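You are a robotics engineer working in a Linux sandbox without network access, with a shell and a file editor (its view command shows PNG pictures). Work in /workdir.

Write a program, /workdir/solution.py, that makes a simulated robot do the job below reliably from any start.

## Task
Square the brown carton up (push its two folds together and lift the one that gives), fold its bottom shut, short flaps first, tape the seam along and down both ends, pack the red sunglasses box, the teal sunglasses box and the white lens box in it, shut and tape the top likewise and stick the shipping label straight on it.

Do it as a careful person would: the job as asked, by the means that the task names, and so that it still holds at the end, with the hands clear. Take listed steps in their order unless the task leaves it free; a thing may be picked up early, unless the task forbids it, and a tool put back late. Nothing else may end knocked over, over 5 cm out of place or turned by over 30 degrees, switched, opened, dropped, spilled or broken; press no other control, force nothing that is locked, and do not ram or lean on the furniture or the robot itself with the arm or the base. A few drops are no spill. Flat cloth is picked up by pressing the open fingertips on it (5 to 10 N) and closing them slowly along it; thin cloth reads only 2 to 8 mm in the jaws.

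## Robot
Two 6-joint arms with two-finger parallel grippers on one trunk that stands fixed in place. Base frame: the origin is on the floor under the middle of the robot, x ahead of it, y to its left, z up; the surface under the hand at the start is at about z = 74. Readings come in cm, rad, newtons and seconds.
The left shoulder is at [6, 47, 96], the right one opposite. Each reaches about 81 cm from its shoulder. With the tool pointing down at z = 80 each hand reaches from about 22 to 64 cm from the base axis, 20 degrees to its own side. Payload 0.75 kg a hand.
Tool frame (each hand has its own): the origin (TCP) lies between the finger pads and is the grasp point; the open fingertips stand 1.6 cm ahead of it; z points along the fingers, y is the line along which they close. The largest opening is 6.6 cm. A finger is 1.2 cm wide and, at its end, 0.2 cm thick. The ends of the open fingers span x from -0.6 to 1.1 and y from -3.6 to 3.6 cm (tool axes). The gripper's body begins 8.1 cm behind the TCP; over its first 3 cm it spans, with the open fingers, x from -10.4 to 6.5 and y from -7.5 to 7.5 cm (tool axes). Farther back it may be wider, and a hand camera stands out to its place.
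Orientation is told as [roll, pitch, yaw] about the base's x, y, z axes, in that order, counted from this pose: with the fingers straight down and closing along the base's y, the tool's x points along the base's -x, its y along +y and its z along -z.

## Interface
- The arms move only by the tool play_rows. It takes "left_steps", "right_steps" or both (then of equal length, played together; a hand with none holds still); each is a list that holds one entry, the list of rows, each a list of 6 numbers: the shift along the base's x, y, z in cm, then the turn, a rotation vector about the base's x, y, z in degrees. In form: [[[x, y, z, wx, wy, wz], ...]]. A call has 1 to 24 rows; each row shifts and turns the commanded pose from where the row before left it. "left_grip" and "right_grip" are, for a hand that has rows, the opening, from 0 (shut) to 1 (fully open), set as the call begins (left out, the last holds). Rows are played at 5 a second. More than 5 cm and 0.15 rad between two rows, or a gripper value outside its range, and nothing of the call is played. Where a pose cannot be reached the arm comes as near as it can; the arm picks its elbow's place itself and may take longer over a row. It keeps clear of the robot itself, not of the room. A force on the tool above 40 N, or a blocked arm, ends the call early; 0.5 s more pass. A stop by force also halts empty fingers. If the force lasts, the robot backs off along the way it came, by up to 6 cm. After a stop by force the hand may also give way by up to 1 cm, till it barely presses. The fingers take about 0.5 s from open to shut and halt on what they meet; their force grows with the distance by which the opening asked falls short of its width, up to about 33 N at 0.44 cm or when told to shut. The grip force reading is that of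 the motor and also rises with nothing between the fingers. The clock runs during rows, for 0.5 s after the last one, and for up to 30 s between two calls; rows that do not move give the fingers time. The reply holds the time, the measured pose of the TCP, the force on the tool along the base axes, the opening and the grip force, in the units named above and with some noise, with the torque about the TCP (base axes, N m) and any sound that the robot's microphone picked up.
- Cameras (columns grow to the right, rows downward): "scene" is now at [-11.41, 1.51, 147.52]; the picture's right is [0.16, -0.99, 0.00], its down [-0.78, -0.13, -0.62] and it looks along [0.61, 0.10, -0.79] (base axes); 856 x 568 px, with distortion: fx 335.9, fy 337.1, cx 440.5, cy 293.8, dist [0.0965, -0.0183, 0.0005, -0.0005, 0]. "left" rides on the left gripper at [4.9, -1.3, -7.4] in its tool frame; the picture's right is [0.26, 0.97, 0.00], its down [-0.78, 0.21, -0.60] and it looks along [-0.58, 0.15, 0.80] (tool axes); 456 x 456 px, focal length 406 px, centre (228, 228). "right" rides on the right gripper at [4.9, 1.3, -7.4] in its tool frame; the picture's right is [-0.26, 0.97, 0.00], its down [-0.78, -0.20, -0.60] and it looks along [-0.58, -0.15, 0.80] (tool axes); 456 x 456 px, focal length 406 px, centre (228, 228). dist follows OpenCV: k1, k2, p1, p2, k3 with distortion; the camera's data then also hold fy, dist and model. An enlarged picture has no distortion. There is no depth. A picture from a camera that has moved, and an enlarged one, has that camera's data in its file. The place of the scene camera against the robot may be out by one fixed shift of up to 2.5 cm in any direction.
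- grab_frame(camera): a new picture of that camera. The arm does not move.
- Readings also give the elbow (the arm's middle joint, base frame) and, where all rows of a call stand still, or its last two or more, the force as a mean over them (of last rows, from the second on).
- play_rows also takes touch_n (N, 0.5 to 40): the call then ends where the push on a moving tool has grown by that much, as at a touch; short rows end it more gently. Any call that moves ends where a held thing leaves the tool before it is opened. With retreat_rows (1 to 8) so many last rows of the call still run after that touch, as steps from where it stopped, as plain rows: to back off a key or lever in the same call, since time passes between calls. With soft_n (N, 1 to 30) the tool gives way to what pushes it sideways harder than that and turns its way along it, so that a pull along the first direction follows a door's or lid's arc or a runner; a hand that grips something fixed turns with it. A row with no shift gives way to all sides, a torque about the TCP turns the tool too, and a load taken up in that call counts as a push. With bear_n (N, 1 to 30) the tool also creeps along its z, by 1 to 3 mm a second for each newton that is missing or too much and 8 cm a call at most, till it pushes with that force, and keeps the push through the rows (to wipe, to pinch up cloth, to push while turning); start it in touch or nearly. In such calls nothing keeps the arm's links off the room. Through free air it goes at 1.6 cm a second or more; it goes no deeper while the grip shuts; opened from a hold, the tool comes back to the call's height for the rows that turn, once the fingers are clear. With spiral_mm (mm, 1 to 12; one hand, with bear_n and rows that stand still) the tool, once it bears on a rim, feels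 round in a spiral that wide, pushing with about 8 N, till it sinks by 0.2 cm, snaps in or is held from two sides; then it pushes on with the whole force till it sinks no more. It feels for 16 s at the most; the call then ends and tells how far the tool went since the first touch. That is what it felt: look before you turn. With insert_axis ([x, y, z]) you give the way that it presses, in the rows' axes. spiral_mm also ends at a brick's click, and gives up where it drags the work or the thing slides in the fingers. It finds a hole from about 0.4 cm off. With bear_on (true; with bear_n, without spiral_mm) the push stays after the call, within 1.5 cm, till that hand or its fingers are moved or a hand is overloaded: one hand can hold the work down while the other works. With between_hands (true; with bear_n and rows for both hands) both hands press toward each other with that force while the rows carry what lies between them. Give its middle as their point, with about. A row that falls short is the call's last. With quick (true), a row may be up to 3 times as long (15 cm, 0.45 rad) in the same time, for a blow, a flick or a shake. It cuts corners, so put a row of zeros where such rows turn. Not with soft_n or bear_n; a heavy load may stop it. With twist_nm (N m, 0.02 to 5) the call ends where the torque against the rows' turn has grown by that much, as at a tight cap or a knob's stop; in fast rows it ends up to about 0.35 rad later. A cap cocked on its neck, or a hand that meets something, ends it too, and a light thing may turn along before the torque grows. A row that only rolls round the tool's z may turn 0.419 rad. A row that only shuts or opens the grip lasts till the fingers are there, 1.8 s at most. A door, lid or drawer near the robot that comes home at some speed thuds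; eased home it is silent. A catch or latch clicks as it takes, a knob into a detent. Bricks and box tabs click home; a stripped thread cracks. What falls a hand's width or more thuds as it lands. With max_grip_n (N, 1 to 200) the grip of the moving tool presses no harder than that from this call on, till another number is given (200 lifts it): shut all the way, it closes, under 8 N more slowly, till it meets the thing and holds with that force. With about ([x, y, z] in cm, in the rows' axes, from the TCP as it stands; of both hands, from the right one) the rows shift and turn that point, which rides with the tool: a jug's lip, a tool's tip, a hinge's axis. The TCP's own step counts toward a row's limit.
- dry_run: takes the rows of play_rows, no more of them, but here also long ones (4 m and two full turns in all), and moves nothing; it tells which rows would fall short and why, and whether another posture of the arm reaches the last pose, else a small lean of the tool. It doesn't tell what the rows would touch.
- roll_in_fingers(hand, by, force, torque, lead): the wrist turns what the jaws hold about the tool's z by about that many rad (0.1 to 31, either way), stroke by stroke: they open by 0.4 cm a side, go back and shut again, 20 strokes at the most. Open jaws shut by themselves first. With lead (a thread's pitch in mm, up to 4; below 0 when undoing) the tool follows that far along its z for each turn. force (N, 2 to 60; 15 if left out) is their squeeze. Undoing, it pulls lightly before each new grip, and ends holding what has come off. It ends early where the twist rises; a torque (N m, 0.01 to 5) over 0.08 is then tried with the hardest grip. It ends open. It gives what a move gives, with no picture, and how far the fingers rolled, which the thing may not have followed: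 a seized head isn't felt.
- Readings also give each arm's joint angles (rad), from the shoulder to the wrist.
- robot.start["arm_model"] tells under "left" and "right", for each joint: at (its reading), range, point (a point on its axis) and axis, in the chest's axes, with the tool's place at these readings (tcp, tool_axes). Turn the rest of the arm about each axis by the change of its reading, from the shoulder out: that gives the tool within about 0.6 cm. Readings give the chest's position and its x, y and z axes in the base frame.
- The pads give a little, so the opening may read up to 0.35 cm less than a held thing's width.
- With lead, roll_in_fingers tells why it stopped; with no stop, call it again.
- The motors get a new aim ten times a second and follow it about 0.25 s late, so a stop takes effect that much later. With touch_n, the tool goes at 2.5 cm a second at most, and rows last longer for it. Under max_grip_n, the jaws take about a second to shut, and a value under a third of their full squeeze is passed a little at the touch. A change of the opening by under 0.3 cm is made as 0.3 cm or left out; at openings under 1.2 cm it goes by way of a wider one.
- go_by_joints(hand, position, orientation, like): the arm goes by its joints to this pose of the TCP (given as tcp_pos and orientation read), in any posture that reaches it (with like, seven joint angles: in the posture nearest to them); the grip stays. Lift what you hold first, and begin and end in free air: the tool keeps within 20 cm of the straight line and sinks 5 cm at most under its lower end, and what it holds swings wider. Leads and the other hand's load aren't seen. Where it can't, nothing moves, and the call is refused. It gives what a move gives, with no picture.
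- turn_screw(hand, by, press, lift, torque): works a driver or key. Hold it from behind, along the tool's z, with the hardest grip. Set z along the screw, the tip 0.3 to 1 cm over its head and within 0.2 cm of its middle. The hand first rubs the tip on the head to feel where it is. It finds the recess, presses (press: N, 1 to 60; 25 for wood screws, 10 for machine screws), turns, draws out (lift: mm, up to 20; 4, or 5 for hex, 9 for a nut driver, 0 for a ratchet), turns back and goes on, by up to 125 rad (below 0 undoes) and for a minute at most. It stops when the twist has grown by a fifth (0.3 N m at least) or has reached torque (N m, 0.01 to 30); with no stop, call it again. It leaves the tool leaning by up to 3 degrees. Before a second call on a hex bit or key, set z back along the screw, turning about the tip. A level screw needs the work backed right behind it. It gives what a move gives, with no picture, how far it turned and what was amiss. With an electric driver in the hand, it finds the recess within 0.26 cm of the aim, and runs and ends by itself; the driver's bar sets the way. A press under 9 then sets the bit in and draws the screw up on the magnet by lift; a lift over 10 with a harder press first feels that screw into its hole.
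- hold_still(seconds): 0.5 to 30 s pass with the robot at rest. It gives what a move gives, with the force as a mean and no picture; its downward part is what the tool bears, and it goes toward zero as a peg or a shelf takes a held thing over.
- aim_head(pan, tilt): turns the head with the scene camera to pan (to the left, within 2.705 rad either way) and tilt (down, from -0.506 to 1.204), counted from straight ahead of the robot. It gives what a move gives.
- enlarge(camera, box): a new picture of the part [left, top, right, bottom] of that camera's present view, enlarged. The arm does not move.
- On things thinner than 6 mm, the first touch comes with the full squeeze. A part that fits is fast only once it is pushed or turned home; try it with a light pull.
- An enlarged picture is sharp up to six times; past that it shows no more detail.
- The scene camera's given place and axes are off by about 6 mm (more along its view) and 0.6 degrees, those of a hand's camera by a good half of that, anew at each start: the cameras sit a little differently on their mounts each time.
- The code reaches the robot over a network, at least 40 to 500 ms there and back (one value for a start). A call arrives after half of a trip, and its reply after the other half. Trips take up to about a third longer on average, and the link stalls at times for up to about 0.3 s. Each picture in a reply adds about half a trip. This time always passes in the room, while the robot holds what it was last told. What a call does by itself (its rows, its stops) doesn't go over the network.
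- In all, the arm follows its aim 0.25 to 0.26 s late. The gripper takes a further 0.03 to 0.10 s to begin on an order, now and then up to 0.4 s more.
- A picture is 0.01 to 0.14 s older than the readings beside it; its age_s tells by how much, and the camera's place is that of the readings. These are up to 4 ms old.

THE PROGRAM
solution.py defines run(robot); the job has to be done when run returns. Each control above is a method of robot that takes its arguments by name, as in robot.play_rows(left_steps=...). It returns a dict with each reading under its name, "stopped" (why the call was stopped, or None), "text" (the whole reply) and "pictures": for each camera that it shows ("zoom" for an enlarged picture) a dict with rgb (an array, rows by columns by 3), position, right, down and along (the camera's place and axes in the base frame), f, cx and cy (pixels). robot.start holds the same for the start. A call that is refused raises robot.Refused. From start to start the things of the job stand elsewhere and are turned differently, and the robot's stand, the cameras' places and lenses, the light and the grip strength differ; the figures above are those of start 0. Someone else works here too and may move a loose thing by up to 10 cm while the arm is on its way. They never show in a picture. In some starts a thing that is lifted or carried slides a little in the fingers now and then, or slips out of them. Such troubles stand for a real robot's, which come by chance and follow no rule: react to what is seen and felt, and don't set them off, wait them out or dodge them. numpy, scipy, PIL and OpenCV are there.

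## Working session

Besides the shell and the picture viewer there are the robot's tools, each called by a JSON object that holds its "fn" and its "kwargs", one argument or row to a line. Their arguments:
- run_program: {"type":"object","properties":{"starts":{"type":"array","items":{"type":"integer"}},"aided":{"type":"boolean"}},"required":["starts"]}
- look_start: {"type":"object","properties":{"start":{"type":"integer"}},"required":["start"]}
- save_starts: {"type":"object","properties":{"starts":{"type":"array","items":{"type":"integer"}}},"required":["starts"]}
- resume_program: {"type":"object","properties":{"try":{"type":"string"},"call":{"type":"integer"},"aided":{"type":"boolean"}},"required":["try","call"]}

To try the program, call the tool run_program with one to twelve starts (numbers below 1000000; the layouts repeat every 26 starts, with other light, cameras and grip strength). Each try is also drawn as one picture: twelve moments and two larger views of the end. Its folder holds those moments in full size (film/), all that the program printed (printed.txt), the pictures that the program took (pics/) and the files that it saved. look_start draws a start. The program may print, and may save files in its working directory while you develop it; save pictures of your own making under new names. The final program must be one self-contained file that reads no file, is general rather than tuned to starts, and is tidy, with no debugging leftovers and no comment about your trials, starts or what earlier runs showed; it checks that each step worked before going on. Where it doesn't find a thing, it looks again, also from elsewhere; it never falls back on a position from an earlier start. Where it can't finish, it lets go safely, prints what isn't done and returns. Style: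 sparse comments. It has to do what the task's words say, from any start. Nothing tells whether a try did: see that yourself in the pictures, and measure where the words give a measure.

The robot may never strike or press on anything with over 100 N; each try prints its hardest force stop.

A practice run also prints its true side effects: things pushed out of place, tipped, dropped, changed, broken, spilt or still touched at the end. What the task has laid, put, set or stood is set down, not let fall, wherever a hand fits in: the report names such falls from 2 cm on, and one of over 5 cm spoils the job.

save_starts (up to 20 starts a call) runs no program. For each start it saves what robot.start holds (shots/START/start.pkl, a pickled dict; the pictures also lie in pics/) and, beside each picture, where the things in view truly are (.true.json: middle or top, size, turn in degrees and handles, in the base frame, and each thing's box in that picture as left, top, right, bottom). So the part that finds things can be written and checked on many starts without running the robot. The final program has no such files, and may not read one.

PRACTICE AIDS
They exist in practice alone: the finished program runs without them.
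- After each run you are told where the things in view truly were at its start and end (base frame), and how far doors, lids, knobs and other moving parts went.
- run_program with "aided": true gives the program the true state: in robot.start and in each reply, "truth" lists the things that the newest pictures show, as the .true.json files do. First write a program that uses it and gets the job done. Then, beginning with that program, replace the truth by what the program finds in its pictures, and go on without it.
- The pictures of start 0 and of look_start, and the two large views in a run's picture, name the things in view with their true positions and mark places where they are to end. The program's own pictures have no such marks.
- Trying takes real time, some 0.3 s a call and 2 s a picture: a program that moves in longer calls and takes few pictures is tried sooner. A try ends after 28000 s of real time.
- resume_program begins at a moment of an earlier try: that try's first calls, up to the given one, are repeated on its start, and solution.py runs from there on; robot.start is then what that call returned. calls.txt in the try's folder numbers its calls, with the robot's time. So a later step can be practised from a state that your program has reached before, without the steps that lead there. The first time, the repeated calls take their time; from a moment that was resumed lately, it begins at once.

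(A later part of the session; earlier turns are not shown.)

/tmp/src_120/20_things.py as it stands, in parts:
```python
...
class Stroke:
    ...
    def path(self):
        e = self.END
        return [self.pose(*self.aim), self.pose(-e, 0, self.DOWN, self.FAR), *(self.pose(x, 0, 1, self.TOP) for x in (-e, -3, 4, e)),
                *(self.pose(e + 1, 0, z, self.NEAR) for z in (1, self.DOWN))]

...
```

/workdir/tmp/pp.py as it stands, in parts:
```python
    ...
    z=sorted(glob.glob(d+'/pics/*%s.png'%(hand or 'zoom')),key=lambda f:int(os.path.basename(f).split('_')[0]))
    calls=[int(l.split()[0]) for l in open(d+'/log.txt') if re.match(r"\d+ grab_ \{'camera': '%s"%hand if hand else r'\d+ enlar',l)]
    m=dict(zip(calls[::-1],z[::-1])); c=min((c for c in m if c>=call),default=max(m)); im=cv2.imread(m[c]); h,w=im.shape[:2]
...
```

```bash
cd /workdir && grep -n "^class \|^def \|^[A-Z_, ]* = " src/20_things.py | cut -c1-170; sed -n '/^def gun_/,$p' src/20_things.py | head -170
```

```text
5:BOXES = {"red": (16, 5.4, 4.2), "teal": (16, 5.4, 4.2), "white": (7, 5, 4)}
6:LANES = {"red": 1, "teal": -1, "white": 0}
7:FLAPS = [("short", -1), ("short", 1), ("long", -1), ("long", 1)]
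8:PLACE, SEAM = vec(38.5, -15.8, 0), 142.0
9:FLAT = (41.4, 27.2, 1.3)
10:ON_FLAPS, ON_BOTTOM = TABLE + 13.6, TABLE + 5.46
13:class Item:
49:class Carton:
53:    LONG, WIDE, WALL, FLAP, BOARD = 12.0, 8.5, 5.1, 8.5, 0.36
114:GUN, GUN_HANDLE, GUN_HUB = (30.7, 12.5, 5.8), (12.2, 2.3, 3.2), 3.6
115:GUN_PARTS = [((-9.2, -1.7, 0), (12.4, 2.4, 3.4)), ((3.8, 1.0, 0), (10.6, 10.6, 5.8)), ((10, -3.6, 0), (10.8, 5.4, 5.8))]
116:GUN_BALLS = np.array([(x, -1.7, 0, 1.8) for x in (-14, -10)] + [(3.8 + 2.6 * cos(t), 1 + 2.6 * sin(t), 0, 3.2) for t in range(0, 360, 60)]
118:ROLLER, ROLLER_RADIUS = vec(14.2, -5.1, 0), 1.3
121:GUN_GRIP, GUN_TAKEN, GUN_HELD = vec(-4.2, -1.7, -0.5), leaning(0, 37, 180), leaning(0, 49, 180)
122:GUN_HOLD = vec(-0.8, -0.3, -2, 0)
125:def gun_skin():
138:GUN_RESTS = (0, 0), (-90, 20.6), (-90, -49.8), (90, 6.9), (180, 0)
139:GUN_SKIN, GUN_SURE = gun_skin(), 70
142:def resting_gun(p, yaw, roll=0, rise=0):
149:def gun_blocks(centre, axes):
153:def gun_in_hand(holds):
160:class Stroke:
164:    END = Carton.LONG + Carton.BOARD + ROLLER_RADIUS
165:    FAR, TOP, NEAR, DOWN = 100, 80, 30, -5.8
181:        R = self.axes @ np.array([[-cos(rise), -sin(rise), 0], [0, 0, 1], [-sin(rise), cos(rise), 0]]) @ axes.T
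272:LABEL, LABEL_HEIGHT, LABEL_BITE, FEEDER = (11.4, 7.6, 0), TABLE + 7.5, 1.4, (14.4, 12, 7.6)
273:LABEL_BALLS = np.array([(0, 0, 5.5, 3.8), (0, 0, 8.5, 3.8)])
def gun_skin():
    """Spots on the gun: place, normal times area, and 1 for the orange tape or 0 for red."""
    spots = [(*(vec(x, -1.7, 0) + k * out + t * along), *(k * area * unit(out)), 0) for x in np.linspace(-14.7, -3.7, 10) for k, t in product((-1, 1), repeat=2)
             for out, along, area in ((1.15 * EY, 0.9 * EZ, 2.0), (1.6 * EZ, 0.65 * EY, 1.4))]
    spots += [(-15.3, -1.7, z, -3.6, 0, 0, 0) for z in (-0.8, 0.8)]
    for middle, radius, count in ((vec(3.8, 1, 0), 5.35, 24), (ROLLER, ROLLER_RADIUS, 6)):
        spots += [(*(middle + radius * heading(t) + z * EZ), *(2.2 * heading(t)), 1) for t in range(0, 360, 360 // count) for z in (-1.8, 0, 1.8)]
    for k, (radius, count, area, tape) in product((1, -1), ((4.7, 24, 1.9, 1), (3.1, 12, 2.5, 0), (1.4, 6, 2.3, 0))):
        spots += [(*(vec(3.8, 1, 2.4 * k) + radius * heading(t)), 0, 0, k * area, tape) for t in range(0, 360, 360 // count)]
    return np.array(spots)


# The ways in which the gun comes to rest: its roll about the handle, and the rise of its head.
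GUN_RESTS = (0, 0), (-90, 20.6), (-90, -49.8), (90, 6.9), (180, 0)
GUN_SKIN, GUN_SURE = gun_skin(), 70


def resting_gun(p, yaw, roll=0, rise=0):
    gun = Item(p, yaw, GUN)
    gun.axes, gun.roll, gun.rise = gun.axes @ turn(EY, -rise) @ turn(EX, roll), roll, rise
    gun.centre[2] = TABLE + 0.5 * abs(cos(roll)) - (GUN_SKIN[:, :3] @ gun.axes[2]).min()
    return gun


def gun_blocks(centre, axes):
    return [block(centre + axes @ at, axes, size) for at, size in GUN_PARTS]


def gun_in_hand(holds):
    """The gun's middle and axes in the tool's. A hold gives its slip along and across the handle, its swing, and how far it pries the jaws."""
    along, across, swing, pry = np.transpose(holds)
    axes = GUN_HELD.T @ Rotation.from_rotvec(np.radians(np.stack([-0.72 * pry, swing, pry], -1))).as_matrix()
    return -np.einsum("...ij,...j->...i", axes, GUN_GRIP + np.stack([along, 0.15 + 0.02 * pry, across], -1)), axes


class Stroke:
    """Leads the gun's roller along a seam by sight: x runs along the seam from its middle, y across it and z up.

    The rise is the gun's angle to the table. On the top it stands right over its roller; at the ends it gives in the jaws like a spring."""
    END = Carton.LONG + Carton.BOARD + ROLLER_RADIUS
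    FAR, TOP, NEAR, DOWN = 100, 80, 30, -5.8

    def __init__(self, eye, carton):
        self.eye, self.rig = eye, eye.rig
        self.hold, self.aim = GUN_HOLD, vec(-self.END - 3, 0, 5, self.FAR)
        self.lay_on(carton)

    def lay_on(self, carton):
        way = carton.a * np.sign(carton.a @ heading(SEAM))
        self.origin, self.axes = carton.top, np.column_stack([way, np.cross(EZ, way), EZ])

    def place(self, x, y, z):
        return self.origin + self.axes @ (x, y, z)

    def pose(self, x, y, z, rise, pry=0.0):
        middle, axes = gun_in_hand([*self.hold[:3], pry])
        R = self.axes @ np.array([[-cos(rise), -sin(rise), 0], [0, 0, 1], [-sin(rise), cos(rise), 0]]) @ axes.T
        return self.place(x, y, z) - R @ (middle + axes @ ROLLER), R

    def path(self):
        e = self.END
        return [self.pose(*self.aim), self.pose(-e, 0, self.DOWN, self.FAR), *(self.pose(x, 0, 1, self.TOP) for x in (-e, -3, 4, e)),
                *(self.pose(e + 1, 0, z, self.NEAR) for z in (1, self.DOWN))]

    def steepest(self):
        """The greatest rise that the arm reaches at the far end; there the roller meets the wall near the end of its tape."""
        places = (-self.END - 2, 0, self.DOWN + 2), (1 - self.END, 0, 3)
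        return next((r for r in range(114, self.FAR, -2) if all(postures("right", *self.pose(*p, r))[1] > 0.6 for p in places)), self.FAR)

    @property
    def at(self):
        (p, R), (middle, axes) = self.rig.pose("right"), gun_in_hand(self.hold)
        return (p + R @ (middle + axes @ ROLLER) - self.origin) @ self.axes

    def look(self):
        before = self.at
        self.hold = self.eye.gun_held(self.hold)
        self.aim[:3] += self.at - before

    def follow(self, carton):
        before = self.at
        self.lay_on(carton)
        self.aim[0] += self.at[0] - before[0]

    def step(self, dx, dz, rise=None):
        """Shifts the roller and steers it back onto the seam."""
        x, y, z, last = self.aim
        self.aim = vec(x + dx, np.clip(y - np.clip(0.6 * self.at[1], -0.6, 0.6), -2, 2), z + dz, rise or last)
        pose = self.pose(*self.aim, self.hold[3])
        if postures("right", *pose)[1] < -1:
            raise NoWay("the seam runs out of reach")
        self.rig.move({"right": pose}, speed=3.5, turning=12)
        if rise:
            self.look()

    def go(self, x, z, rise=None):
        for gain in (1, 0.8, 0.7, 0.7):
            self.step(gain * (x - self.at[0]), gain * (z - self.at[2]), rise)
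            if norm((self.at - (x, 0, z)) / (1, 1, 1.4)) < 0.6:
                return

    def along(self, x):
        """Rolls on the top with a part of the arm's weight."""
        self.step(np.clip(x - self.at[0], -1, 4), self.at[2] + 0.5 - self.aim[2], self.TOP)
        if self.at[2] < -1.5:
            raise Trouble("the roller has left the top")

    def land(self, x):
        """Sets the roller down on the top."""
        self.go(x, 2.3, self.TOP)
        for _ in range(7):
            if self.rig.force("right")[2] < 1:
                self.step(np.clip(x - self.at[0], -0.4, 0.4), -1)

    def lean(self, way, give):
        """Leans on the end wall that lies this way until the jaws give so much."""
        free = self.rig.gap("right")
        for _ in range(14):
            if self.rig.gap("right") < free + give and abs(self.at[0]) > self.END - 1.8:
                self.step(0.5 * way, 0)
        note("press", give, round(self.rig.gap("right") - free, 2), self.rig.state["right_gripper_force"], self.at)

    def climb(self, slant):
        """Rolls up the far end and over its edge. The jaws press hardest while they give, so the hand leans ever more."""
        free = self.rig.gap("right")
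        self.lean(1, 0.06)
        x = self.at[0]
        for _ in range(20):
            z = self.at[2]
            if z > 3 or z > 1.2 and self.rig.gap("right") < free + 0.03:
                return
            up = np.clip(-0.7 * z, 0.7, 1.2)
            self.step(slant * up if -7.5 < z < 0.8 else 0.5 * (x - self.at[0]) * (z < 0), up)
            note("w", self.at, round(self.rig.gap("right") - free, 2))

    def wall(self, more, *heights):
        """Leans on the near end until the jaws begin to give, and some more; then rolls to each height."""
        self.lean(-1, 0.09)
        self.step(-more, 0)
        x = self.at[0]
        for z in heights:
            up = np.sign(z - self.at[2])
            for _ in range(12):
                if up * (z - self.at[2]) > 0.2:
                    self.step(min(0.5 * (x - self.at[0]), 0 if up < 0 else 2), up * np.clip(0.7 * abs(z - self.at[2]), 0.6, 1.5))


LABEL, LABEL_HEIGHT, LABEL_BITE, FEEDER = (11.4, 7.6, 0), TABLE + 7.5, 1.4, (14.4, 12, 7.6)
LABEL_BALLS = np.array([(0, 0, 5.5, 3.8), (0, 0, 8.5, 3.8)])
```

```bash
cd /workdir && for s in 108 109 110 111 116; do echo $s; grep -v -E "^[0-9]+ [0-9.]+ s [a-z_]+$" runs/120_start$s/calls.txt | head; ls runs/120_start$s/pics | grep -c zoom.png; grep -c enlarge runs/120_start$s/calls.txt; done
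python3 - <<'E'
s=open('/workdir/tmp/pp.py').read()
s=s.replace("""    calls=[int(l.split()[0]) for l in open(d+'/log.txt') if""","""    calls=[int(l.split()[0]) for l in open(d+'/calls.txt') if 'enlarge' in l] if not os.path.exists(d+'/log.txt') else [int(l.split()[0]) for l in open(d+'/log.txt') if""")
open('/workdir/tmp/pp.py','w').write(s)
E
for s in 109 116; do echo; grep enlarge runs/120_start$s/calls.txt | awk '$2>800 && $2<1700 {printf "%s@%d ", $1,$2}'; done; grep -n "held thing\|Slipped" src/*.py
```

```text
108
359
359
109
150
150
110
207
207
111
222
222
116
239
239

395@813 402@845 405@848 406@848 412@861 428@887 429@887 433@889 440@904 449@925 454@941 457@947 478@965 480@968 484@972 486@973 488@975 490@977 492@979 499@1000 501@1001 503@1003 505@1005 507@1006 509@1008 511@1010 513@1011 517@1021 519@1023 548@1053 562@1083 563@1084 571@1101 573@1101 574@1103 594@1163 596@1164 597@1165 617@1227 619@1227 620@1228 640@1288 642@1289 643@1290 663@1352 665@1353 666@1354 686@1414 688@1415 689@1416 709@1475 711@1476 712@1477 732@1539 733@1539 734@1539 739@1554 759@1589 760@1589 763@1598 778@1623 779@1623 782@1625 787@1635 800@1662 
397@836 402@850 416@891 422@906 429@939 432@942 433@943 437@946 444@962 454@985 468@1019 469@1019 472@1022 473@1023 479@1036 502@1068 503@1069 507@1080 519@1106 520@1106 524@1109 540@1157 541@1158 545@1161 552@1176 561@1199 565@1211 568@1217 587@1237 589@1241 593@1245 595@1247 597@1249 599@1252 601@1254 608@1275 610@1277 612@1279 614@1282 616@1284 618@1286 620@1288 622@1290 626@1300 628@1301 630@1304 656@1335 670@1382 671@1382 680@1402 687@1417 697@1441 702@1458 705@1464 723@1482 725@1487 727@1488 731@1492 733@1494 735@1496 737@1498 739@1501 746@1522 748@1524 750@1526 752@1529 754@1531 756@1533 758@1535 760@1537 764@1547 766@1550 793@1582 806@1609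 807@1609 813@1621 815@1621 822@1632 824@1633 831@1643 833@1644 840@1654 842@1655 849@1665 851@1666 858@1677 860@1678 867@1688 869@1689 876@1699 src/10_core.py:22:class Slipped(Trouble):
src/10_core.py:338:        return (Slipped if "left the tool" in why else Trouble if "force" in why else NoWay)(why)
src/70_label.py:38:        with suppress(Slipped):
```

```bash
cd /workdir && python3 tmp/pp.py 4 380 120.109:513 120.109:517 120.109:519 120.109:548 120.109:562 120.109:563 120.109:573 120.109:596 120.116:626 120.116:630 120.116:656 120.116:670 120.116:680 120.116:687 120.116:697 120.116:702 120.116:764 120.116:766 120.116:793 120.116:806; sed -n 545,562p runs/120_start109/calls.txt | tr '\n' ';'; echo; sed -n 653,700p runs/120_start116/calls.txt | tr '\n' ';'; echo;  sed -n 790,806p runs/120_start116/calls.txt | tr '\n' ';'
```

```text
545 1047.0 s play_rows;546 1048.7 s play_rows;547 1053.5 s play_rows;548 1053.5 s enlarge;549 1055.7 s play_rows;550 1060.1 s play_rows;551 1064.7 s play_rows;552 1070.1 s play_rows;553 1073.6 s play_rows;554 1074.6 s play_rows;555 1075.6 s play_rows;556 1076.5 s play_rows;557 1077.3 s go_by_joints;558 1081.1 s play_rows;559 1081.9 s go_by_joints;560 1082.9 s play_rows;561 1083.8 s play_rows;562 1083.9 s enlarge;
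653 1328.8 s play_rows;654 1330.7 s play_rows;655 1335.7 s play_rows;656 1335.8 s enlarge;657 1338.0 s play_rows;658 1342.8 s play_rows;659 1347.7 s play_rows;660 1353.2 s play_rows;661 1358.8 s play_rows;662 1361.5 s play_rows;663 1364.8 s play_rows;664 1368.5 s play_rows;665 1369.6 s play_rows;666 1372.9 s play_rows;667 1374.0 s play_rows;668 1379.7 s play_rows;669 1381.8 s play_rows;670 1382.0 s enlarge;671 1382.5 s enlarge;672 1383.8 s play_rows;673 1389.3 s play_rows;674 1392.2 s play_rows;675 1392.4 s grab_frame;676 1393.6 s play_rows;677 1399.2 s play_rows;678 1402.1 s play_rows;679 1402.3 s grab_frame;680 1402.6 s enlarge;681 1404.9 s play_rows;682 1410.4 s play_rows;683 1411.3 s play_rows;684 1412.4 s play_rows;685 1413.3 s play_rows;686 1417.6 s play_rows;687 1417.8 s enlarge;688 1419.0 s play_rows;689 1420.1 s play_rows;690 1424.6 s play_rows;691 1425.7 s play_rows;692 1431.3 s play_rows;693 1435.4 s play_rows;694 1437.3 s play_rows;695 1439.0 s play_rows;696 1440.8 s play_rows;697 1441.0 s enlarge;698 1446.9 s play_rows;699 1452.4 s play_rows;700 1455.7 s play_rows;
790 1575.4 s play_rows;791 1577.3 s play_rows;792 1582.4 s play_rows;793 1582.7 s enlarge;794 1584.8 s play_rows;795 1589.3 s play_rows;796 1594.2 s play_rows;797 1598.9 s play_rows;798 1600.0 s play_rows;799 1601.1 s play_rows;800 1602.2 s play_rows;801 1603.1 s go_by_joints;802 1605.8 s play_rows;803 1606.7 s go_by_joints;804 1607.8 s play_rows;805 1609.0 s play_rows;806 1609.2 s enlarge;
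```

View /workdir/tmp/m.png

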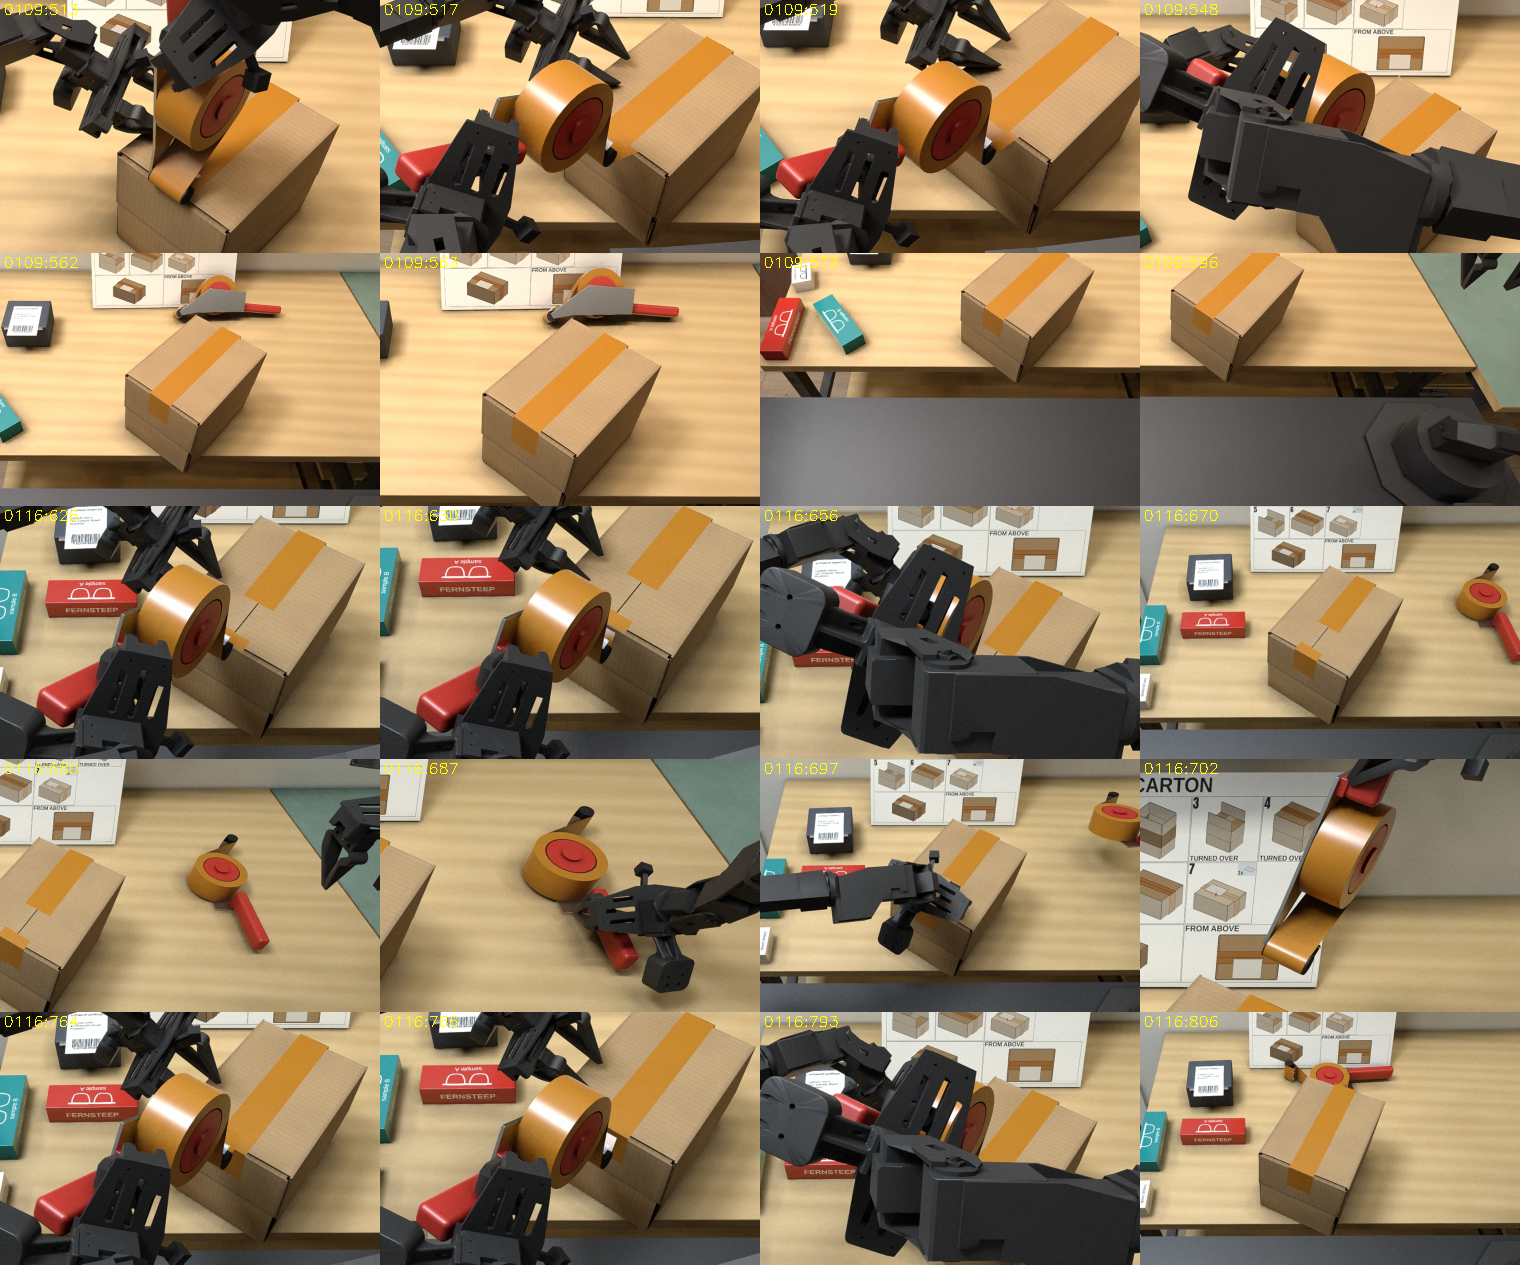

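```bash
cd /workdir && for d in runs/1{08,10,13,14}_start*; do [ -f $d/notes.txt ] && awk -v d=$d '/gap gun/{g=$1;p=0} /press/{p++} /TROUBLE.*right hand.*left the tool/{print d, "grasp@",g,"slip@",$1,$2,$3,"presses",p}' $d/notes.txt; done; head -3 runs/114_start104/notes.txt; sed -n '/^class Rig/,$p' src/10_core.py
```

```text
runs/110_start76 grasp@ gap slip@ TROUBLE 1278 stopped presses 0
runs/110_start82 grasp@ gap slip@ TROUBLE 451 stopped presses 0
runs/113_start84 grasp@ gap slip@ TROUBLE 991 stopped presses 3
runs/113_start89 grasp@ gap slip@ TROUBLE 551 stopped presses 0
runs/113_start90 grasp@ gap slip@ TROUBLE 724 stopped presses 0
runs/114_start102 grasp@ gap slip@ TROUBLE 695 stopped presses 3
runs/114_start102 grasp@ gap slip@ TROUBLE 1175 stopped presses 3
runs/114_start99 grasp@ gap slip@ TROUBLE 948 stopped presses 0
   MARK calibrate 0 t=0
   calibrated [ 0.3   0.2   1.04  0.32  0.19  0.46  0.47 -0.22 -0.18 -0.83  0.92  0.09  0.3   0.28 -0.27 -1.19 -0.17 -0.06] 27 0.04 [-0.22  0.06]
   MARK prepare 81 t=189
class Rig:
    """Moves the arms. Readings and orders are in the motors' terms; all else is corrected for the joints' offsets."""

    def __init__(self, robot):
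        self.robot, self.state = robot, robot.start
        self.order, self.lost = {s: self.reading(s) for s in SIDES}, set()
        self.offsets = dict.fromkeys(SIDES, np.zeros(6))
        self.load = dict.fromkeys(SIDES, NO_LOAD)

    def reading(self, side):
        R = Rotation.from_euler("xyz", self.state[side + "_orientation"]).as_matrix() @ DOWN
        return vec(*self.state[side + "_tcp_pos"]), R

    def angles(self, side, pose):
        return postures(side, *pose)[0][int(self.joints(side)[4] < 0)]

    def corrected(self, side, pose, way=1):
        return reached(side, self.angles(side, pose) + way * self.offsets[side])

    def pose(self, side):
        return self.corrected(side, self.reading(side))

    @property
    def aim(self):
        return {s: self.corrected(s, self.order[s]) for s in SIDES}

    def tip(self, side):
        p, R = self.pose(side)
        return p + 1.6 * R[:, 2]

    def force(self, side):
        return vec(*self.state[side + "_wrist_force"])

    def gap(self, side):
        return self.state[side + "_finger_gap"]

    def joints(self, side):
        q = np.degrees(np.delete(self.state[side + "_joint angles"], 2))
        return q * SENSE[side] + self.offsets[side]

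    def balls(self, side, pose=None, gap=None, tips=False):
        """An arm and what it holds, as it stands or at a pose."""
        p, R = pose or self.pose(side)
        load = np.c_[p + self.load[side][:, :3] @ R.T, self.load[side][:, 3]]
        return np.vstack([arm_balls(side, p, R, self.gap(side) if gap is None else gap, tips), load])

    def move(self, paths, speed=12.0, turning=35.0, gaps=None, **options):
        """Follows a pose or a list of poses with each hand named. With touch_n it tells whether it was stopped."""
        paths = {s: p if isinstance(p, list) else [p] for s, p in paths.items()}
        rows, at = {s: [] for s in paths}, dict(self.order)
        for k in range(max(map(len, paths.values()))):
            legs = {}
            for s, path in paths.items():
                p, R = self.corrected(s, within(s, *path[min(k, len(path) - 1)]), -1)
                legs[s], at[s] = np.r_[p - at[s][0], rotvec(R @ at[s][1].T)], (p, R)
            seconds = max(max(norm(d[:3]) / speed, norm(d[3:]) / turning) for d in legs.values())
            n = max(1, int(np.ceil(5 * seconds - 1e-6)))
            for s, d in legs.items():
                rows[s] += [(d / n).tolist()] * n
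        for i in range(0, max(map(len, rows.values())), 24):
            call = {s + "_steps": [r[i:i + 24]] for s, r in rows.items()}
            call.update({s + "_grip": float(np.clip(g / OPEN, 0, 1)) for s, g in (gaps or {}).items()})
            self.state = self.robot.play_rows(**call, **options)
            stop, short = self.state["stopped"] or "", "out of reach" in self.state["text"]
            if "as much as was asked" in stop and not short:
                for s in paths:
                    (p, R), (q, S) = self.order[s], at[s]
                    t = (self.reading(s)[0] - p) @ (q - p) / (norm(q - p) ** 2 + 1e-9)
                    self.order[s] = p + t * (q - p), spin(t * rotvec(S @ R.T)) @ R
                self.lost.update(paths)
                return True
            if stop:
                raise self.mishap(stop)
            if short:
                self.lose_track(paths)
                if any(norm(self.order[s][0] - at[s][0]) > 1.5 or norm(rotvec(self.order[s][1] @ at[s][1].T)) > 9 for s in paths):
                    raise Short("a pose is out of reach")
                return False
        self.order = at
        return False

    def lose_track(self, sides):
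        self.order.update({s: self.reading(s) for s in sides})
        self.lost.update(sides)

    def mishap(self, why):
        """A stop resets the orders of both hands."""
        self.lose_track(SIDES)
        for side in SIDES:
            if "left the tool" in why and side + " hand" in why:
                self.load[side] = NO_LOAD
        return (Slipped if "left the tool" in why else Trouble if "force" in why else NoWay)(why)

    def nudge(self, side, d, **options):
        return self.move({side: shifted(self.aim[side], d)}, **options)

    def grip(self, side, gap, **options):
        self.move({side: self.aim[side]}, gaps={side: gap}, **options)

    def wait(self, seconds):
        self.state = self.robot.hold_still(seconds=seconds)

    def settle(self, side, p):
        """Takes up the lag that the joints' friction leaves."""
        lag = p - self.pose(side)[0]
        if norm(lag) > 0.15:
            with suppress(Short):
                self.nudge(side, lag * min(1.0, 1.5 / norm(lag)), speed=4)

    def touch(self, side, d, newtons=7):
        """Feels along d. Friction can pass for a touch, so a firmer push has to stop at the same place. Gives the fingertips' place."""
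        end, way, last, free = self.tip(side) + d, unit(d), None, self.force(side)
        for _ in range(12):
            left = (end - self.tip(side)) @ way
            if left < 0.1:
                return None
            try:
                stopped = self.nudge(side, (left + 0.6 + (last is not None)) * way, speed=2, touch_n=newtons + 5 * (last is not None))
            except Short:
                return None
            lag = (self.aim[side][0] - self.pose(side)[0]) @ way
            bearing = not stopped and lag > 1.2 and (free - self.force(side)) @ way > newtons + 3
            if bearing or last is not None and (self.tip(side) - last) @ way < 0.25:
                if not stopped:
                    self.nudge(side, -way * max(0, lag - 0.5), speed=4)
                break
            if stopped or last is not None:
                last = self.tip(side)
        return self.tip(side)

    def hop(self, side, q, halvings=3):
        p, R = reached(side, q - self.offsets[side])
        like = np.radians(np.insert((q - self.offsets[side]) * SENSE[side], 2, 0))
        try:
            self.state = self.robot.go_by_joints(hand=side, position=p.tolist(), like=like.tolist(),
                                                 orientation=Rotation.from_matrix(R @ DOWN).as_euler("xyz").tolist())
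        except self.robot.Refused as refusal:
            if not halvings:
                raise Trouble(str(refusal))
            self.hop(side, (self.joints(side) + q) / 2, halvings - 1)
            return self.hop(side, q, halvings - 1)
        if self.state["stopped"]:
            raise self.mishap(self.state["stopped"])
        self.order[side] = p, R
        self.lost.discard(side)

    def travel(self, side, path, blocks, gap=None):
        """Goes through free air to the first pose of a path, in a posture that can follow the whole of it."""
        for _ in range(2):
            try:
                return self.route(side, path, blocks, gap)
            except NoWay:
                q = self.joints(side)
                q[1:3] += max(0, 40 - q[2]) * vec(-0.6, 1)
                self.hop(side, np.clip(q, LIMITS[:, 0] + 8, LIMITS[:, 1] - 8))
        self.route(side, path, blocks, gap)

    def route(self, side, path, blocks, gap):
        other = self.balls(SIDES[side == "left"])

        def free(q):
            return clearance(self.balls(side, reached(side, q), gap, True), blocks, other)

        for _ in range(3):
            pose = self.pose(side)
            ways = [2.5 * way for way in (0 * EZ, EZ, -pose[1][:, 2])]
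            rooms = [clearance(self.balls(side, shifted(pose, 2 * way), None, True), blocks, other) for way in ways]
            if rooms[0] > 1.2 or max(rooms) < rooms[0] + 0.5:
                break
            self.nudge(side, ways[int(np.argmax(rooms))], speed=8)
        now = self.joints(side)
        room, goal = roomiest(side, path)
        for q in postures(side, *path[0])[0]:
            if q[4] * now[4] > 0 and margin(side, path, q)[0] >= min(room, 20):
                goal = q
        gap = self.gap(side) if gap is None else gap
        if gap < self.gap(side) - 0.3 or gap > self.gap(side) + 0.3 and free(now) > 1:
            self.grip(side, gap)

        def length(a, b):
            return np.abs((b - a) * [1.6, 1.6, 1.4, 1, 1, 0.8]).max() + 1e-6

        def rooms_along(route):
            for a, b in zip([now] + route, route):
                t = 0.0
                while t < 1:
                    room = free(a + t * (b - a))
                    yield room
                    t += np.clip(1.5 * room, 2, 7) / length(a, b)

        def raised(q, yaw, reach):
            return np.r_[yaw, postures(side, SHOULDER[side] + vec(reach, 0, 12), DOWN)[0][0][1:3], q[3:]]

        def lifted(q, height):
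            p, R = reached(side, q)
            return min((q + wrap(c - q) for c in postures(side, p + height * EZ, R)[0]), key=lambda c: np.abs(c - q).sum())

        routes = [[goal]] if goal[4] * now[4] > 0 else []
        for height in (4, 8) if routes else ():
            route = [lifted(now, height), lifted(goal, height), goal]
            routes += [route] * all((LIMITS[:, 0] + 3 < q).all() and (q < LIMITS[:, 1] - 3).all() for q in route)
        for reach in (42, 34, 26):
            up, down = raised(now, now[0], reach), raised(goal, goal[0], reach)
            if goal[4] * now[4] > 0:
                routes += [[down, goal], [up, goal], [up, down, goal]]
            routes += [[up, raised(now, now[0] / 3, reach), raised(goal, now[0] / 3, reach), down, goal]]
        needed = min(3.0, free(now) - 0.3, free(goal) - 0.3)
        dice, fixed, score, best = np.random.default_rng(0), len(routes), min(needed, 0), None
        for i in range(fixed + 200):
            if i >= fixed:
                via = np.linspace(now, goal, 5)[1:4:2] + dice.normal(size=(2, 6)) * (14, 12, 12, 25, 12, 25)
                routes.append([*np.clip(via, LIMITS[:, 0] + 8, LIMITS[:, 1] - 8), goal])
            least = needed
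            for room in rooms_along(routes[i]):
                least = min(least, room)
                if least < score:
                    break
            else:
                score, best = least, routes[i]
            if best and (score >= needed or i >= fixed - 1 and score > 1):
                break
        if not best:
            raise NoWay("no free way for the %s arm" % side)
        route, poses = best, []
        pace = dict(speed=10, turning=20) if len(self.load[side]) else dict(speed=24, turning=42)
        for a, b in zip([now] + route, route):
            if a[4] * b[4] > 0 and min(abs(a[4]), abs(b[4])) > 12:
                poses += [reached(side, q) for q in np.linspace(a, b, int(length(a, b) / 7) + 2)[1:]]
                continue
            if poses:
                self.move({side: poses}, **pace)
            poses = []
            self.hop(side, b)
        self.move({side: poses + [path[0]]}, **pace)
        if gap > self.gap(side) + 0.3:
            self.grip(side, gap)
        astray = not len(self.load[side]) and norm(self.reading(side)[0] - self.order[side][0]) > 2
        if (side in self.lost or astray) and free(goal) > 1.5:
            self.hop(side, goal)
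```

```bash
cd /workdir && for s in 108 110 111; do echo; echo $s; awk '$2>700 {printf "%s", ($4=="enlarge"? " E"$1" " : $4=="grab_frame"? "g" : $4=="go_by_joints"? "J": $4=="hold_still"?"h":".")}' runs/120_start$s/calls.txt | sed 's/  */ /g' | cut -c1-2600; done
```

```text
108
.h....... E367 ..... E373 ............. E387 .... E392 ...h.... E401 ...J.. E408 ...h.... E417 ..... E423 ..........h....... E442 ...J.. E449 ......h....J.. E464 .....J. E472 .h....J. E481 .. E484 E485 ..g E489 .... E494 ......... E504 .... E509 .. E512 ................... E532 . E534 ... E538 . E540 . E542 . E544 . E546 ...... E553 . E555 . E557 . E559 . E561 . E563 . E565 . E567 ... E571 . E573 ......................... E599 ........J.J.. E613 E614 ..g..g E621 ............ E634 E635 .g..g E641 ..... E647 ......... E657 .... E662 .. E665 . E667 . E669 .................... E690 . E692 . E694 . E696 . E698 .... E703 . E705 . E707 . E709 . E711 ...... E718 . E720 . E722 . E724 . E726 . E728 . E730 . E732 ... E736 . E738 . E740 . E742 ........................ E767 ............ E780 E781 ..g..g E788 ...... E795 ......... E805 .... E810 .. E813 .................. E832 . E834 . E836 ... E840 . E842 . E844 . E846 . E848 ...... E855 . E857 . E859 . E861 . E863 . E865 . E867 . E869 ... E873 . E875 ........................ E900 ............ E913 E914 ..g..g E921 ...... E928 ......... E938 .... E943 .. E946 ................... E966 . E968 . E970 . E972 .... E977 . E979 . E981 . E983 . E985 ...... E992 . E994 . E996 . E998 . E1000 . E1002 . E1004 . E1006 ... E1010 . E1012 . E1014 . E1016 ........................ E1041 ............ E1054 E1055 ..g..g E1062 ...... E1069 ......... E1079 .... E1084 .. E1087 .................. E1106 . E1108 . E1110 ... E1114 . E1116 . E1118 . E1120 . E1122 ...... E1129 . E1131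 . E1133 . E1135 . E1137 . E1139 . E1141 . E1143 ... E1147 . E1149 . E1151 .......................... E1178 ............ E1191 E1192 ..g..g E1199 ...... E1206 ......... E1216 .... E1221 .. E1224 ................... E1244 . E1246 . E1248 . E1250 . E1252 ... E1256 . E1258 . E1260 . E1262 . E1264 ...... E1271 . E1273 . E1275 . E1277 . E1279 . E1281 . E1283 . E1285 ... E1289 . E1291 . E1293 . E1295 ........................ E1320 ............ E1333 E1334 ..g.. E1340 g E1342 .. E1345 E1346 E1347 ..... E1353 .................... E1374 E1375 . E1377 ...............J E1394 E1395 .. E1398 ..... E1404 ............ E1417 g E1419 E1420 E1421 ...... E1428 ................J. E1447 .g....... E1457 ........... E1469 ..g..g E1476 E1477 ... E1481 ..............J. E1498 .g....... E1508 ............ E1521 ..g..g E1528 ... E1532 ...............J. E1550 .g.... E1557 ..... E1563 ............ E1576 .... E1581 ...h.... E1590 ..... E1596 ...h.... E1605 ..... E1611 ..........h....... E1630 ...J.. E1637 ......h.....J.. E1653 ..... E1659 .h.... E1666 .. E1669 E1670 ..g E1674 ...... E1681 .......

110
...h.... E363 ..... E369 ..........h....... E388 ...J.. E395 ......h....J.. E410 .... E415 .h... E421 .. E424 E425 ..g E429 .J.... E436 ......J..J.. E449 E450 ..g E454 .... E459 ......... E469 .... E474 .. E477 .................. E496 . E498 . E500 .... E505 . E507 . E509 . E511 . E513 ...... E520 . E522 . E524 . E526 . E528 . E530 . E532 . E534 ... E538 . E540 ........................... E568 ...........J. E582 E583 ..g.. E589 g E591 .. E594 E595 E596 ..... E602 ................... E622 E623 . E625 ...............J E642 E643 .. E646 ..... E652 ............ E665 g E667 E668 E669 ...... E676 .................J. E696 .g..g E702 E703 .... E708 ..................J. E729 .g....... E739 ........... E751 ..g..g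 E758 .... E763 ................J. E782 .g.... E789 ..... E795 ........... E807 .... E812 ...h.... E821 ..... E827 ...h.... E836 ..... E842 ..........h....... E861 ...J.. E868 ......h....J.. E883 .... E888 .h.... E895 .. E898 E899 ..g E903 ...... E910 ......... E920 .... E925 .. E928 ............... E944 . E946 .... E951 . E953 . E955 . E957 . E959 ...... E966 . E968 . E970 . E972 . E974 . E976 . E978 . E980 ... E984 . E986 . E988 . E990 .......................... E1017 ............J. E1032 E1033 ...g... E1041 g E1043 .. E1046 g..g E1051 ..g..J.........g..h E1071 E1072 .JJJ. E1078 ................J E1096 g E1098 . E1100 ...........J

111
J.. E342 ......h....J.. E357 .... E362 .h... E368 .. E371 E372 ..g E376 ...... E383 ......... E393 .... E398 .. E401 .................... E422 . E424 ... E428 . E430 . E432 . E434 . E436 ...... E443 . E445 . E447 . E449 . E451 . E453 . E455 . E457 ... E461 . E463 . E465 ............................. E495 ............. E509 E510 ..g..g E517 ...... E524 ......J..J.. E537 E538 ..g..g E545 ...... E552 ......... E562 .... E567 .. E570 . E572 ................... E592 . E594 . E596 ... E600 . E602 . E604 . E606 . E608 ...... E615 . E617 . E619 . E621 . E623 . E625 . E627 . E629 ... E633 . E635 ......................... E661 ............. E675 E676 ...g... E684 g E686 .. E689 E690 E691 ..... E697 ................... E717 E718 .. E721 ..............J E737 E738 .. E741 .... E746 ...........J.J E761 g E763 E764 E765 ..... E771 ................. E789 .g....... E799 ............ E812 ..g..g E819 E820 .... E825 ..............J. E842 .g..g E848 .... E853 ...............J. E871 .g.... E878 ..... E884 ............ E897 .... E902 ...h.... E911 ..... E917 ...h.... E926 ..... E932 ..........h....... E951 ...J.. E958 ......h.....J.. E974 ..... E980 .h.... E987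 .. E990 E991 ..g E995 ..... E1001 ......... E1011 .... E1016 .. E1019 . E1021 . E1023 . E1025 ............... E1041 . E1043 ... E1047 . E1049 . E1051 . E1053 . E1055 ...... E1062 . E1064 . E1066 . E1068 . E1070 . E1072 . E1074 . E1076 ... E1080 . E1082 . E1084 .......................... E1111 .............. E1126 E1127 ...g... E1135 g E1137 .. E1140 g..g E1145 ..g...........g..h E1164 E1165 ...JJJJJJ... E1178 ..............J..J E1197 g E1199 . E1201 ...........J
```

```bash
cd /workdir && cat lg.sh; W=230 ./lg.sh 985 992 113_start84; echo; W=230 ./lg.sh 688 696 114_start102; echo;  W=230 ./lg.sh 1169 1176 114_start102; echo;  W=230 ./lg.sh 549 552 113_start89; W=230 ./lg.sh 722 725 113_start90; W=230 ./lg.sh 945 949 114_start99; W=230 ./lg.sh 1276 1279 110_start76; W=230 ./lg.sh 449 452 110_start82
```

```text
#!/bin/bash
# lg.sh from to [run]   (call numbers)
cd /workdir; d=${3:+$(ls -d runs/$3 2>/dev/null || ls -d runs/$3*|tail -1)}; d=${d:-$(ls -d runs/*|tail -1)}
awk -v a=$1 -v b=$2 '/^[0-9]/{n=$1} n>=a&&n<=b' $d/log.txt | sed 's/  */ /g; s/\[ /[/g; s/\. / /g; s/\.\]/]/g; s/ \]/]/g; s/play_ //; s/STOP stopped in row \([0-9]*\) ([a-z]* hand): the force on the tool changed.*/TOUCH/; s/; the commanded pose.*//' | tr -d "'" | cut -c1-${W:-150}
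985 L d[-0.1 0 6] tip[36.8 -4 86.8] F[0 1 -1] g4.0 
986 L d[1 1.2 1.9] tip[37.8 -3 88.7] F[-0 0 -2] g4.0 
987 L d[-11.4 53.9 14.9] tip[27.8 51.4 106.2] F[2 1 1] g4.0 
988 R d[29.9 -25.6 2.3] tip[50.5 -21.9 109.8] F[-3 -1 -6] g2.2 
989 R d[1 -17.9 -15.4] tip[51.5 -40.6 93.1] F[4 1 -4] g2.2 
990 R d[-3.7 -5.2 -5.3] tip[47.7 -46 88.4] F[3 1 -6] g2.2 
991 R d[0.2 -0 -9] tip[48.4 -46 86.5] F[2 -0 1] g0.0 STOP stopped in row 6 (right hand): the held thing left the tool
992 {left_grip: 0.91} L d[0 0 -0] tip[27.6 51.4 106.2] F[0 -0 -1] g6.0 

688 R d[3.2 -2 14.5] tip[20.7 1.6 113.6] F[0 -1 -7] g2.3 
689 enlar {camera: scene} 
690 L d[0.1 0 6] tip[36.8 -6.3 95.4] F[-3 3 -1] g4.0 
691 L d[-10.8 57.8 9.4] tip[26.7 52.3 105.7] F[2 -0 1] g4.0 
692 R d[30.4 -24.5 4.8] tip[50.8 -23.3 119.9] F[-5 -2 -10] g2.2 
693 R d[3 -14.4 -11.1] tip[54.3 -37.8 107.6] F[4 -0 -2] g2.2 
694 R d[-5.3 -14.1 -10.5] tip[48.7 -52 97.7] F[3 -1 -3] g2.2 
695 R d[-10.1 -7.6 -8.7] tip[46.7 -54.5 96.2] F[0 -0 0] g0.0 STOP stopped in row 5 (right hand): the held thing left the tool
696 {left_grip: 0.91} L d[0 0 -0] tip[26.5 52.3 105.7] F[-0 -1 -1] g6.0 

1169 enlar {camera: scene} 
1170 L d[0.1 0 6] tip[37.1 -3.4 85.8] F[-0 -0 -1] g4.0 
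1171 L d[0.7 1.5 1.9] tip[37.8 -2.3 88] F[2 -2 -1] g4.0 
1172 L d[-12.4 53.9 15.6] tip[26.7 52.3 105.9] F[4 -0 0] g4.0 
1173 R d[28.1 -28.7 4.5] tip[49.6 -22.5 111.4] F[-5 -1 -6] g2.2 
1174 R d[1.2 -17.8 -10.4] tip[51.3 -40.3 100.1] F[4 -0 -4] g2.2 
1175 R d[-7.9 -15.6 -8.8] tip[47.3 -51.3 95.3] F[1 -1 -0] g0.0 STOP stopped in row 16 (right hand): the held thing left the tool
1176 {left_grip: 0.91} L d[0 0 -0] tip[26.5 52.4 105.9] F[-0 -0 -1] g6.0 

549 R d[0.3 0 0.5] tip[43.5 -59.2 74.6] F[-1 1 1] g4.6 
550 {right_grip: 0.0, max_grip_n: 200} R d[0 -0 0] tip[43.6 -59.4 74.6] F[-1 -1 0] g2.2 
551 R d[0.1 0.1 15.1] tip[43.8 -59 85.7] F[0 2 -2] g0.0 STOP stopped in row 16 (right hand): the held thing left the tool
552 {left_grip: 0.45} L d[0 0 -0] tip[25.7 51.1 106.5] F[-1 -1 0] g3.0 
722 R d[0.3 -0.1 0.5] tip[49.2 -61 74.8] F[-1 1 1] g4.6 
723 {right_grip: 0.0, max_grip_n: 200} R d[0 -0 0] tip[49.3 -61.1 74.8] F[-2 -1 1] g2.2 
724 R d[-0 0.1 15] tip[49.4 -61.1 88.6] F[1 -0 -3] g0.0 STOP stopped in row 19 (right hand): the held thing left the tool
725 {left_grip: 0.91} L d[0 0 -0] tip[27.1 51.9 106] F[-1 -0 -1] g6.0 
945 R d[-0.1 8.1 3.7] tip[55 -52.3 91.1] F[-0 -1 -6] g2.2 
946 R d[-2.2 7.3 7.2] tip[53.1 -44.8 98.7] F[-0 0 -5] g2.2 
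947 R d[-3.4 4.8 5.3] tip[49.8 -39.9 104.2] F[2 -1 -6] g2.2 
948 R d[9.9 14 0] tip[53.3 -34.1 106.4] F[0 0 0] g0.0 STOP stopped in row 4 (right hand): the held thing left the tool
949 {left_grip: 0.76} L d[0 -0 0] tip[34.1 -10.4 84.5] F[-2 3 5] g5.0 
1276 {left_grip: 0.45} L d[0 -0 -2.7] tip[34.1 -11.1 84.7] F[-2 4 20] g3.0 
1277 enlar {camera: scene} 
1278 R d[6.7 6.3 5.8] tip[42.2 -58.9 90.2] F[0 -0 0] g0.0 STOP stopped in row 6 (right hand): the held thing left the tool
1279 {left_grip: 0.76} L d[0 -0 0] tip[34 -11.2 84.8] F[-2 2 -0] g5.0 
449 enlar {camera: scene} 
450 R d[4.6 11.1 10.8] tip[49.2 -54.9 98.2] F[-0 -0 -6] g2.2 
451 R d[-2.9 11.6 12.4] tip[48.9 -48.1 106] F[-0 1 -0] g0.0 STOP stopped in row 14 (right hand): the held thing left the tool
452 {left_grip: 0.76} L d[0 -0 0] tip[30.1 -10.8 93] F[-1 3 5] g5.0 
```

```bash
cd /workdir && sed -n 1,135p src/50_job.py
```

```text
# ---------------------------------------------------------------- the job

REST = {"left": (vec(27, 52, 108), DOWN), "right": (vec(27, -52, 108), DOWN)}


def slope(R, way):
    """How far the shut fingers' face toward way overhangs (above 0) or slopes back, for each cm of height."""
    edges = np.array([(x, y, -1) for x in (0.16, -0.4) for y in (-0.45, 0.45)]) @ R.T
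    return (edges @ way / np.maximum(edges[:, 2], 0.05)).max()


def leading(R, way):
    """The height of the shut fingertips' foremost corner over their lowest."""
    corners = np.array(list(product((-0.55, 0.55), (-0.125, 0.125), [0]))) @ R.T
    return corners[np.argmax(corners @ way), 2] - corners[:, 2].min()


def footprint(carton):
    return block(level(carton.middle, TABLE), carton.axes, (28.5, 21.5, 20))


def arc(pose_at, start, end, step=12.0):
    return [pose_at(t) for t in np.linspace(start, end, int(abs(end - start) / step) + 2)[1:]]


class Job:
    def __init__(self, robot):
        self.rig = Rig(robot)
        self.eye = Eye(self.rig)
        self.near, self.edge, self.leaflet = 17.0, 40.0, (-20.0, 90.0)
        self.carton, self.label, self.label_hold, self.taped = None, None, None, 0
        self.flat_place, self.packing_place, self.gun_place = None, None, None
        self.items, self.parked, self.lowered, self.packed, self.source = {}, set(), set(), set(), {}
        self.done, self.undone, self.cramped, self.seen, self.bare = [], [], False, [], np.zeros(3)

    # ------------------------------------------------------------ moving about

    def around(self, *without):
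        """All that the arms have to keep clear of: the stand, the leaflet, the wall with its shelf, and the things."""
        found = [*STAND, block((self.near + 58.5, self.leaflet[0], TABLE + 8), turn(EY, 20), (21, self.leaflet[1], 34))]
        found += [block((self.near + x + 20, 0, z), np.eye(3), (40, 300, h)) for x, z, h in ((62, 100, 120), (39, 150, 34))]
        for name, item in self.items.items():
            if name not in without:
                found += item.blocks()
        return found + ([] if "carton" in without or self.carton is None else self.carton.blocks())

    def plan(self, side, options, blocks, gap=0.0, others=None):
        best = choose(side, options, blocks, gap, others)
        if best is None or best[0] < 0:
            raise NoPlan("the %s arm finds no way to work there" % side)
        note("plan", side, round(best[0], 2))
        return best[1] if len(best) == 2 else best[1:]

    def station(self, height):
        """Where the carton stands to be shut and taped."""
        return Carton(vec(max(PLACE[0], self.near + 11), PLACE[1], height), heading(SEAM))

    def packing_places(self):
        """Where the left hand reaches into the carton, the best first."""
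        for far, ahead, yaw in ((55.5, 0, -60), (57.5, 0, -45), (57.5, 0, -80), (55.5, 4, -60), (57.5, 4, -45), (59.5, 0, -45), (59.5, 0, -60), (59.5, 4, -45)):
            x = max(33, self.near + 11) + ahead
            yield Carton(vec(x, 47 - np.sqrt(far ** 2 - (x - 6) ** 2), ON_BOTTOM), heading(yaw))

    def enter(self, side, path, gap=None):
        self.rig.travel(side, path, self.around(), gap)

    def approach(self, paths, gap):
        """Brings the hands to the start of their paths, and makes sure that the carton is still where it was."""
        for side, path in paths.items():
            self.enter(side, path, gap)
        if self.eye.carton_moved(self.carton):
            raise Trouble("the carton has been moved")

    def expect(self, kind, angle):
        self.carton.flaps.update({flap: max(t, angle) for flap, t in self.carton.flaps.items() if flap[0] == kind})

    def pinch(self, poses):
        """Shuts the fingers on flaps while the hands go to these poses."""
        rig = self.rig
        rig.move(poses, speed=4, gaps=dict.fromkeys(poses, 0), max_grip_n=200)
        rig.move(poses)
        note("pinch", [rig.gap(side) for side in poses])
        self.eye.show("pinched")
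        if min(rig.gap(side) for side in poses) < 0.1:
            raise Trouble("the fingers have missed a flap")

    def rest(self, *sides):
        for side in sides or SIDES:
            self.enter(side, [REST[side]])

    def peek(self, side, target, toward=EZ, far=32):
        """The view of a hand's camera onto a point, from about this direction."""
        k = 1 if side == "left" else -1
        lens, sight = vec(4.9, -1.3 * k, -7.4), tool(vec(-0.58, 0.15 * k, 0.8), EY)
        options = []
        for (yaw, tilt), roll in product([(0, 0), *product(range(0, 360, 60), (0.2, 0.5))], range(0, 360, 45)):
            R = tool(-toward - tilt * heading(yaw), heading(roll))
            options.append((3 * tilt, [(target - far * R[:, 2] - R @ sight.T @ lens, R @ sight.T)]))
        self.enter(side, self.plan(side, options, self.around(), OPEN), OPEN)
        return self.eye.hand(side)

    def views(self, side, last):
        """The scene camera's view, and then others from a hand: where things were last seen, and over its half of the table."""
        yield self.eye.scene()
        for p in [*last] + [vec(self.near + x, self.edge - y, TABLE) for x, y in product((14, 34), (14, 36) if side == "left" else (92, 70))]:
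            with suppress(NoWay):
                yield self.peek(side, p, far=40)

    def find(self, side, what, finder, last=()):
        for view in self.views(side, last):
            found = finder(view)
            if found:
                return found
        raise Trouble("%s isn't to be seen" % what)

    def find_gun(self):
        """Adds views until they show clearly how the gun lies."""
        matches, last, gun = [], [], None
        for view in self.views("right", last):
            score, seen = self.eye.gun(view, self.carton, matches, last)
            last[:] = [seen.centre] if seen else last
            gun = seen if score > GUN_SURE / 4 else gun
            if score * max(1, 0.8 * len(matches)) > GUN_SURE:
                break
        if gun is None:
            raise Trouble("the tape gun isn't to be seen")
        self.items["gun"] = gun

    def find_label(self):
        self.label = self.find("left", "the label", self.eye.label_on_feeder, [self.label.centre] if self.label else [])
        self.items["feeder"] = Item(self.label.at(1.4, 0, 0), self.label.yaw, FEEDER)

    def find_boxes(self, names=tuple(BOXES)):
```

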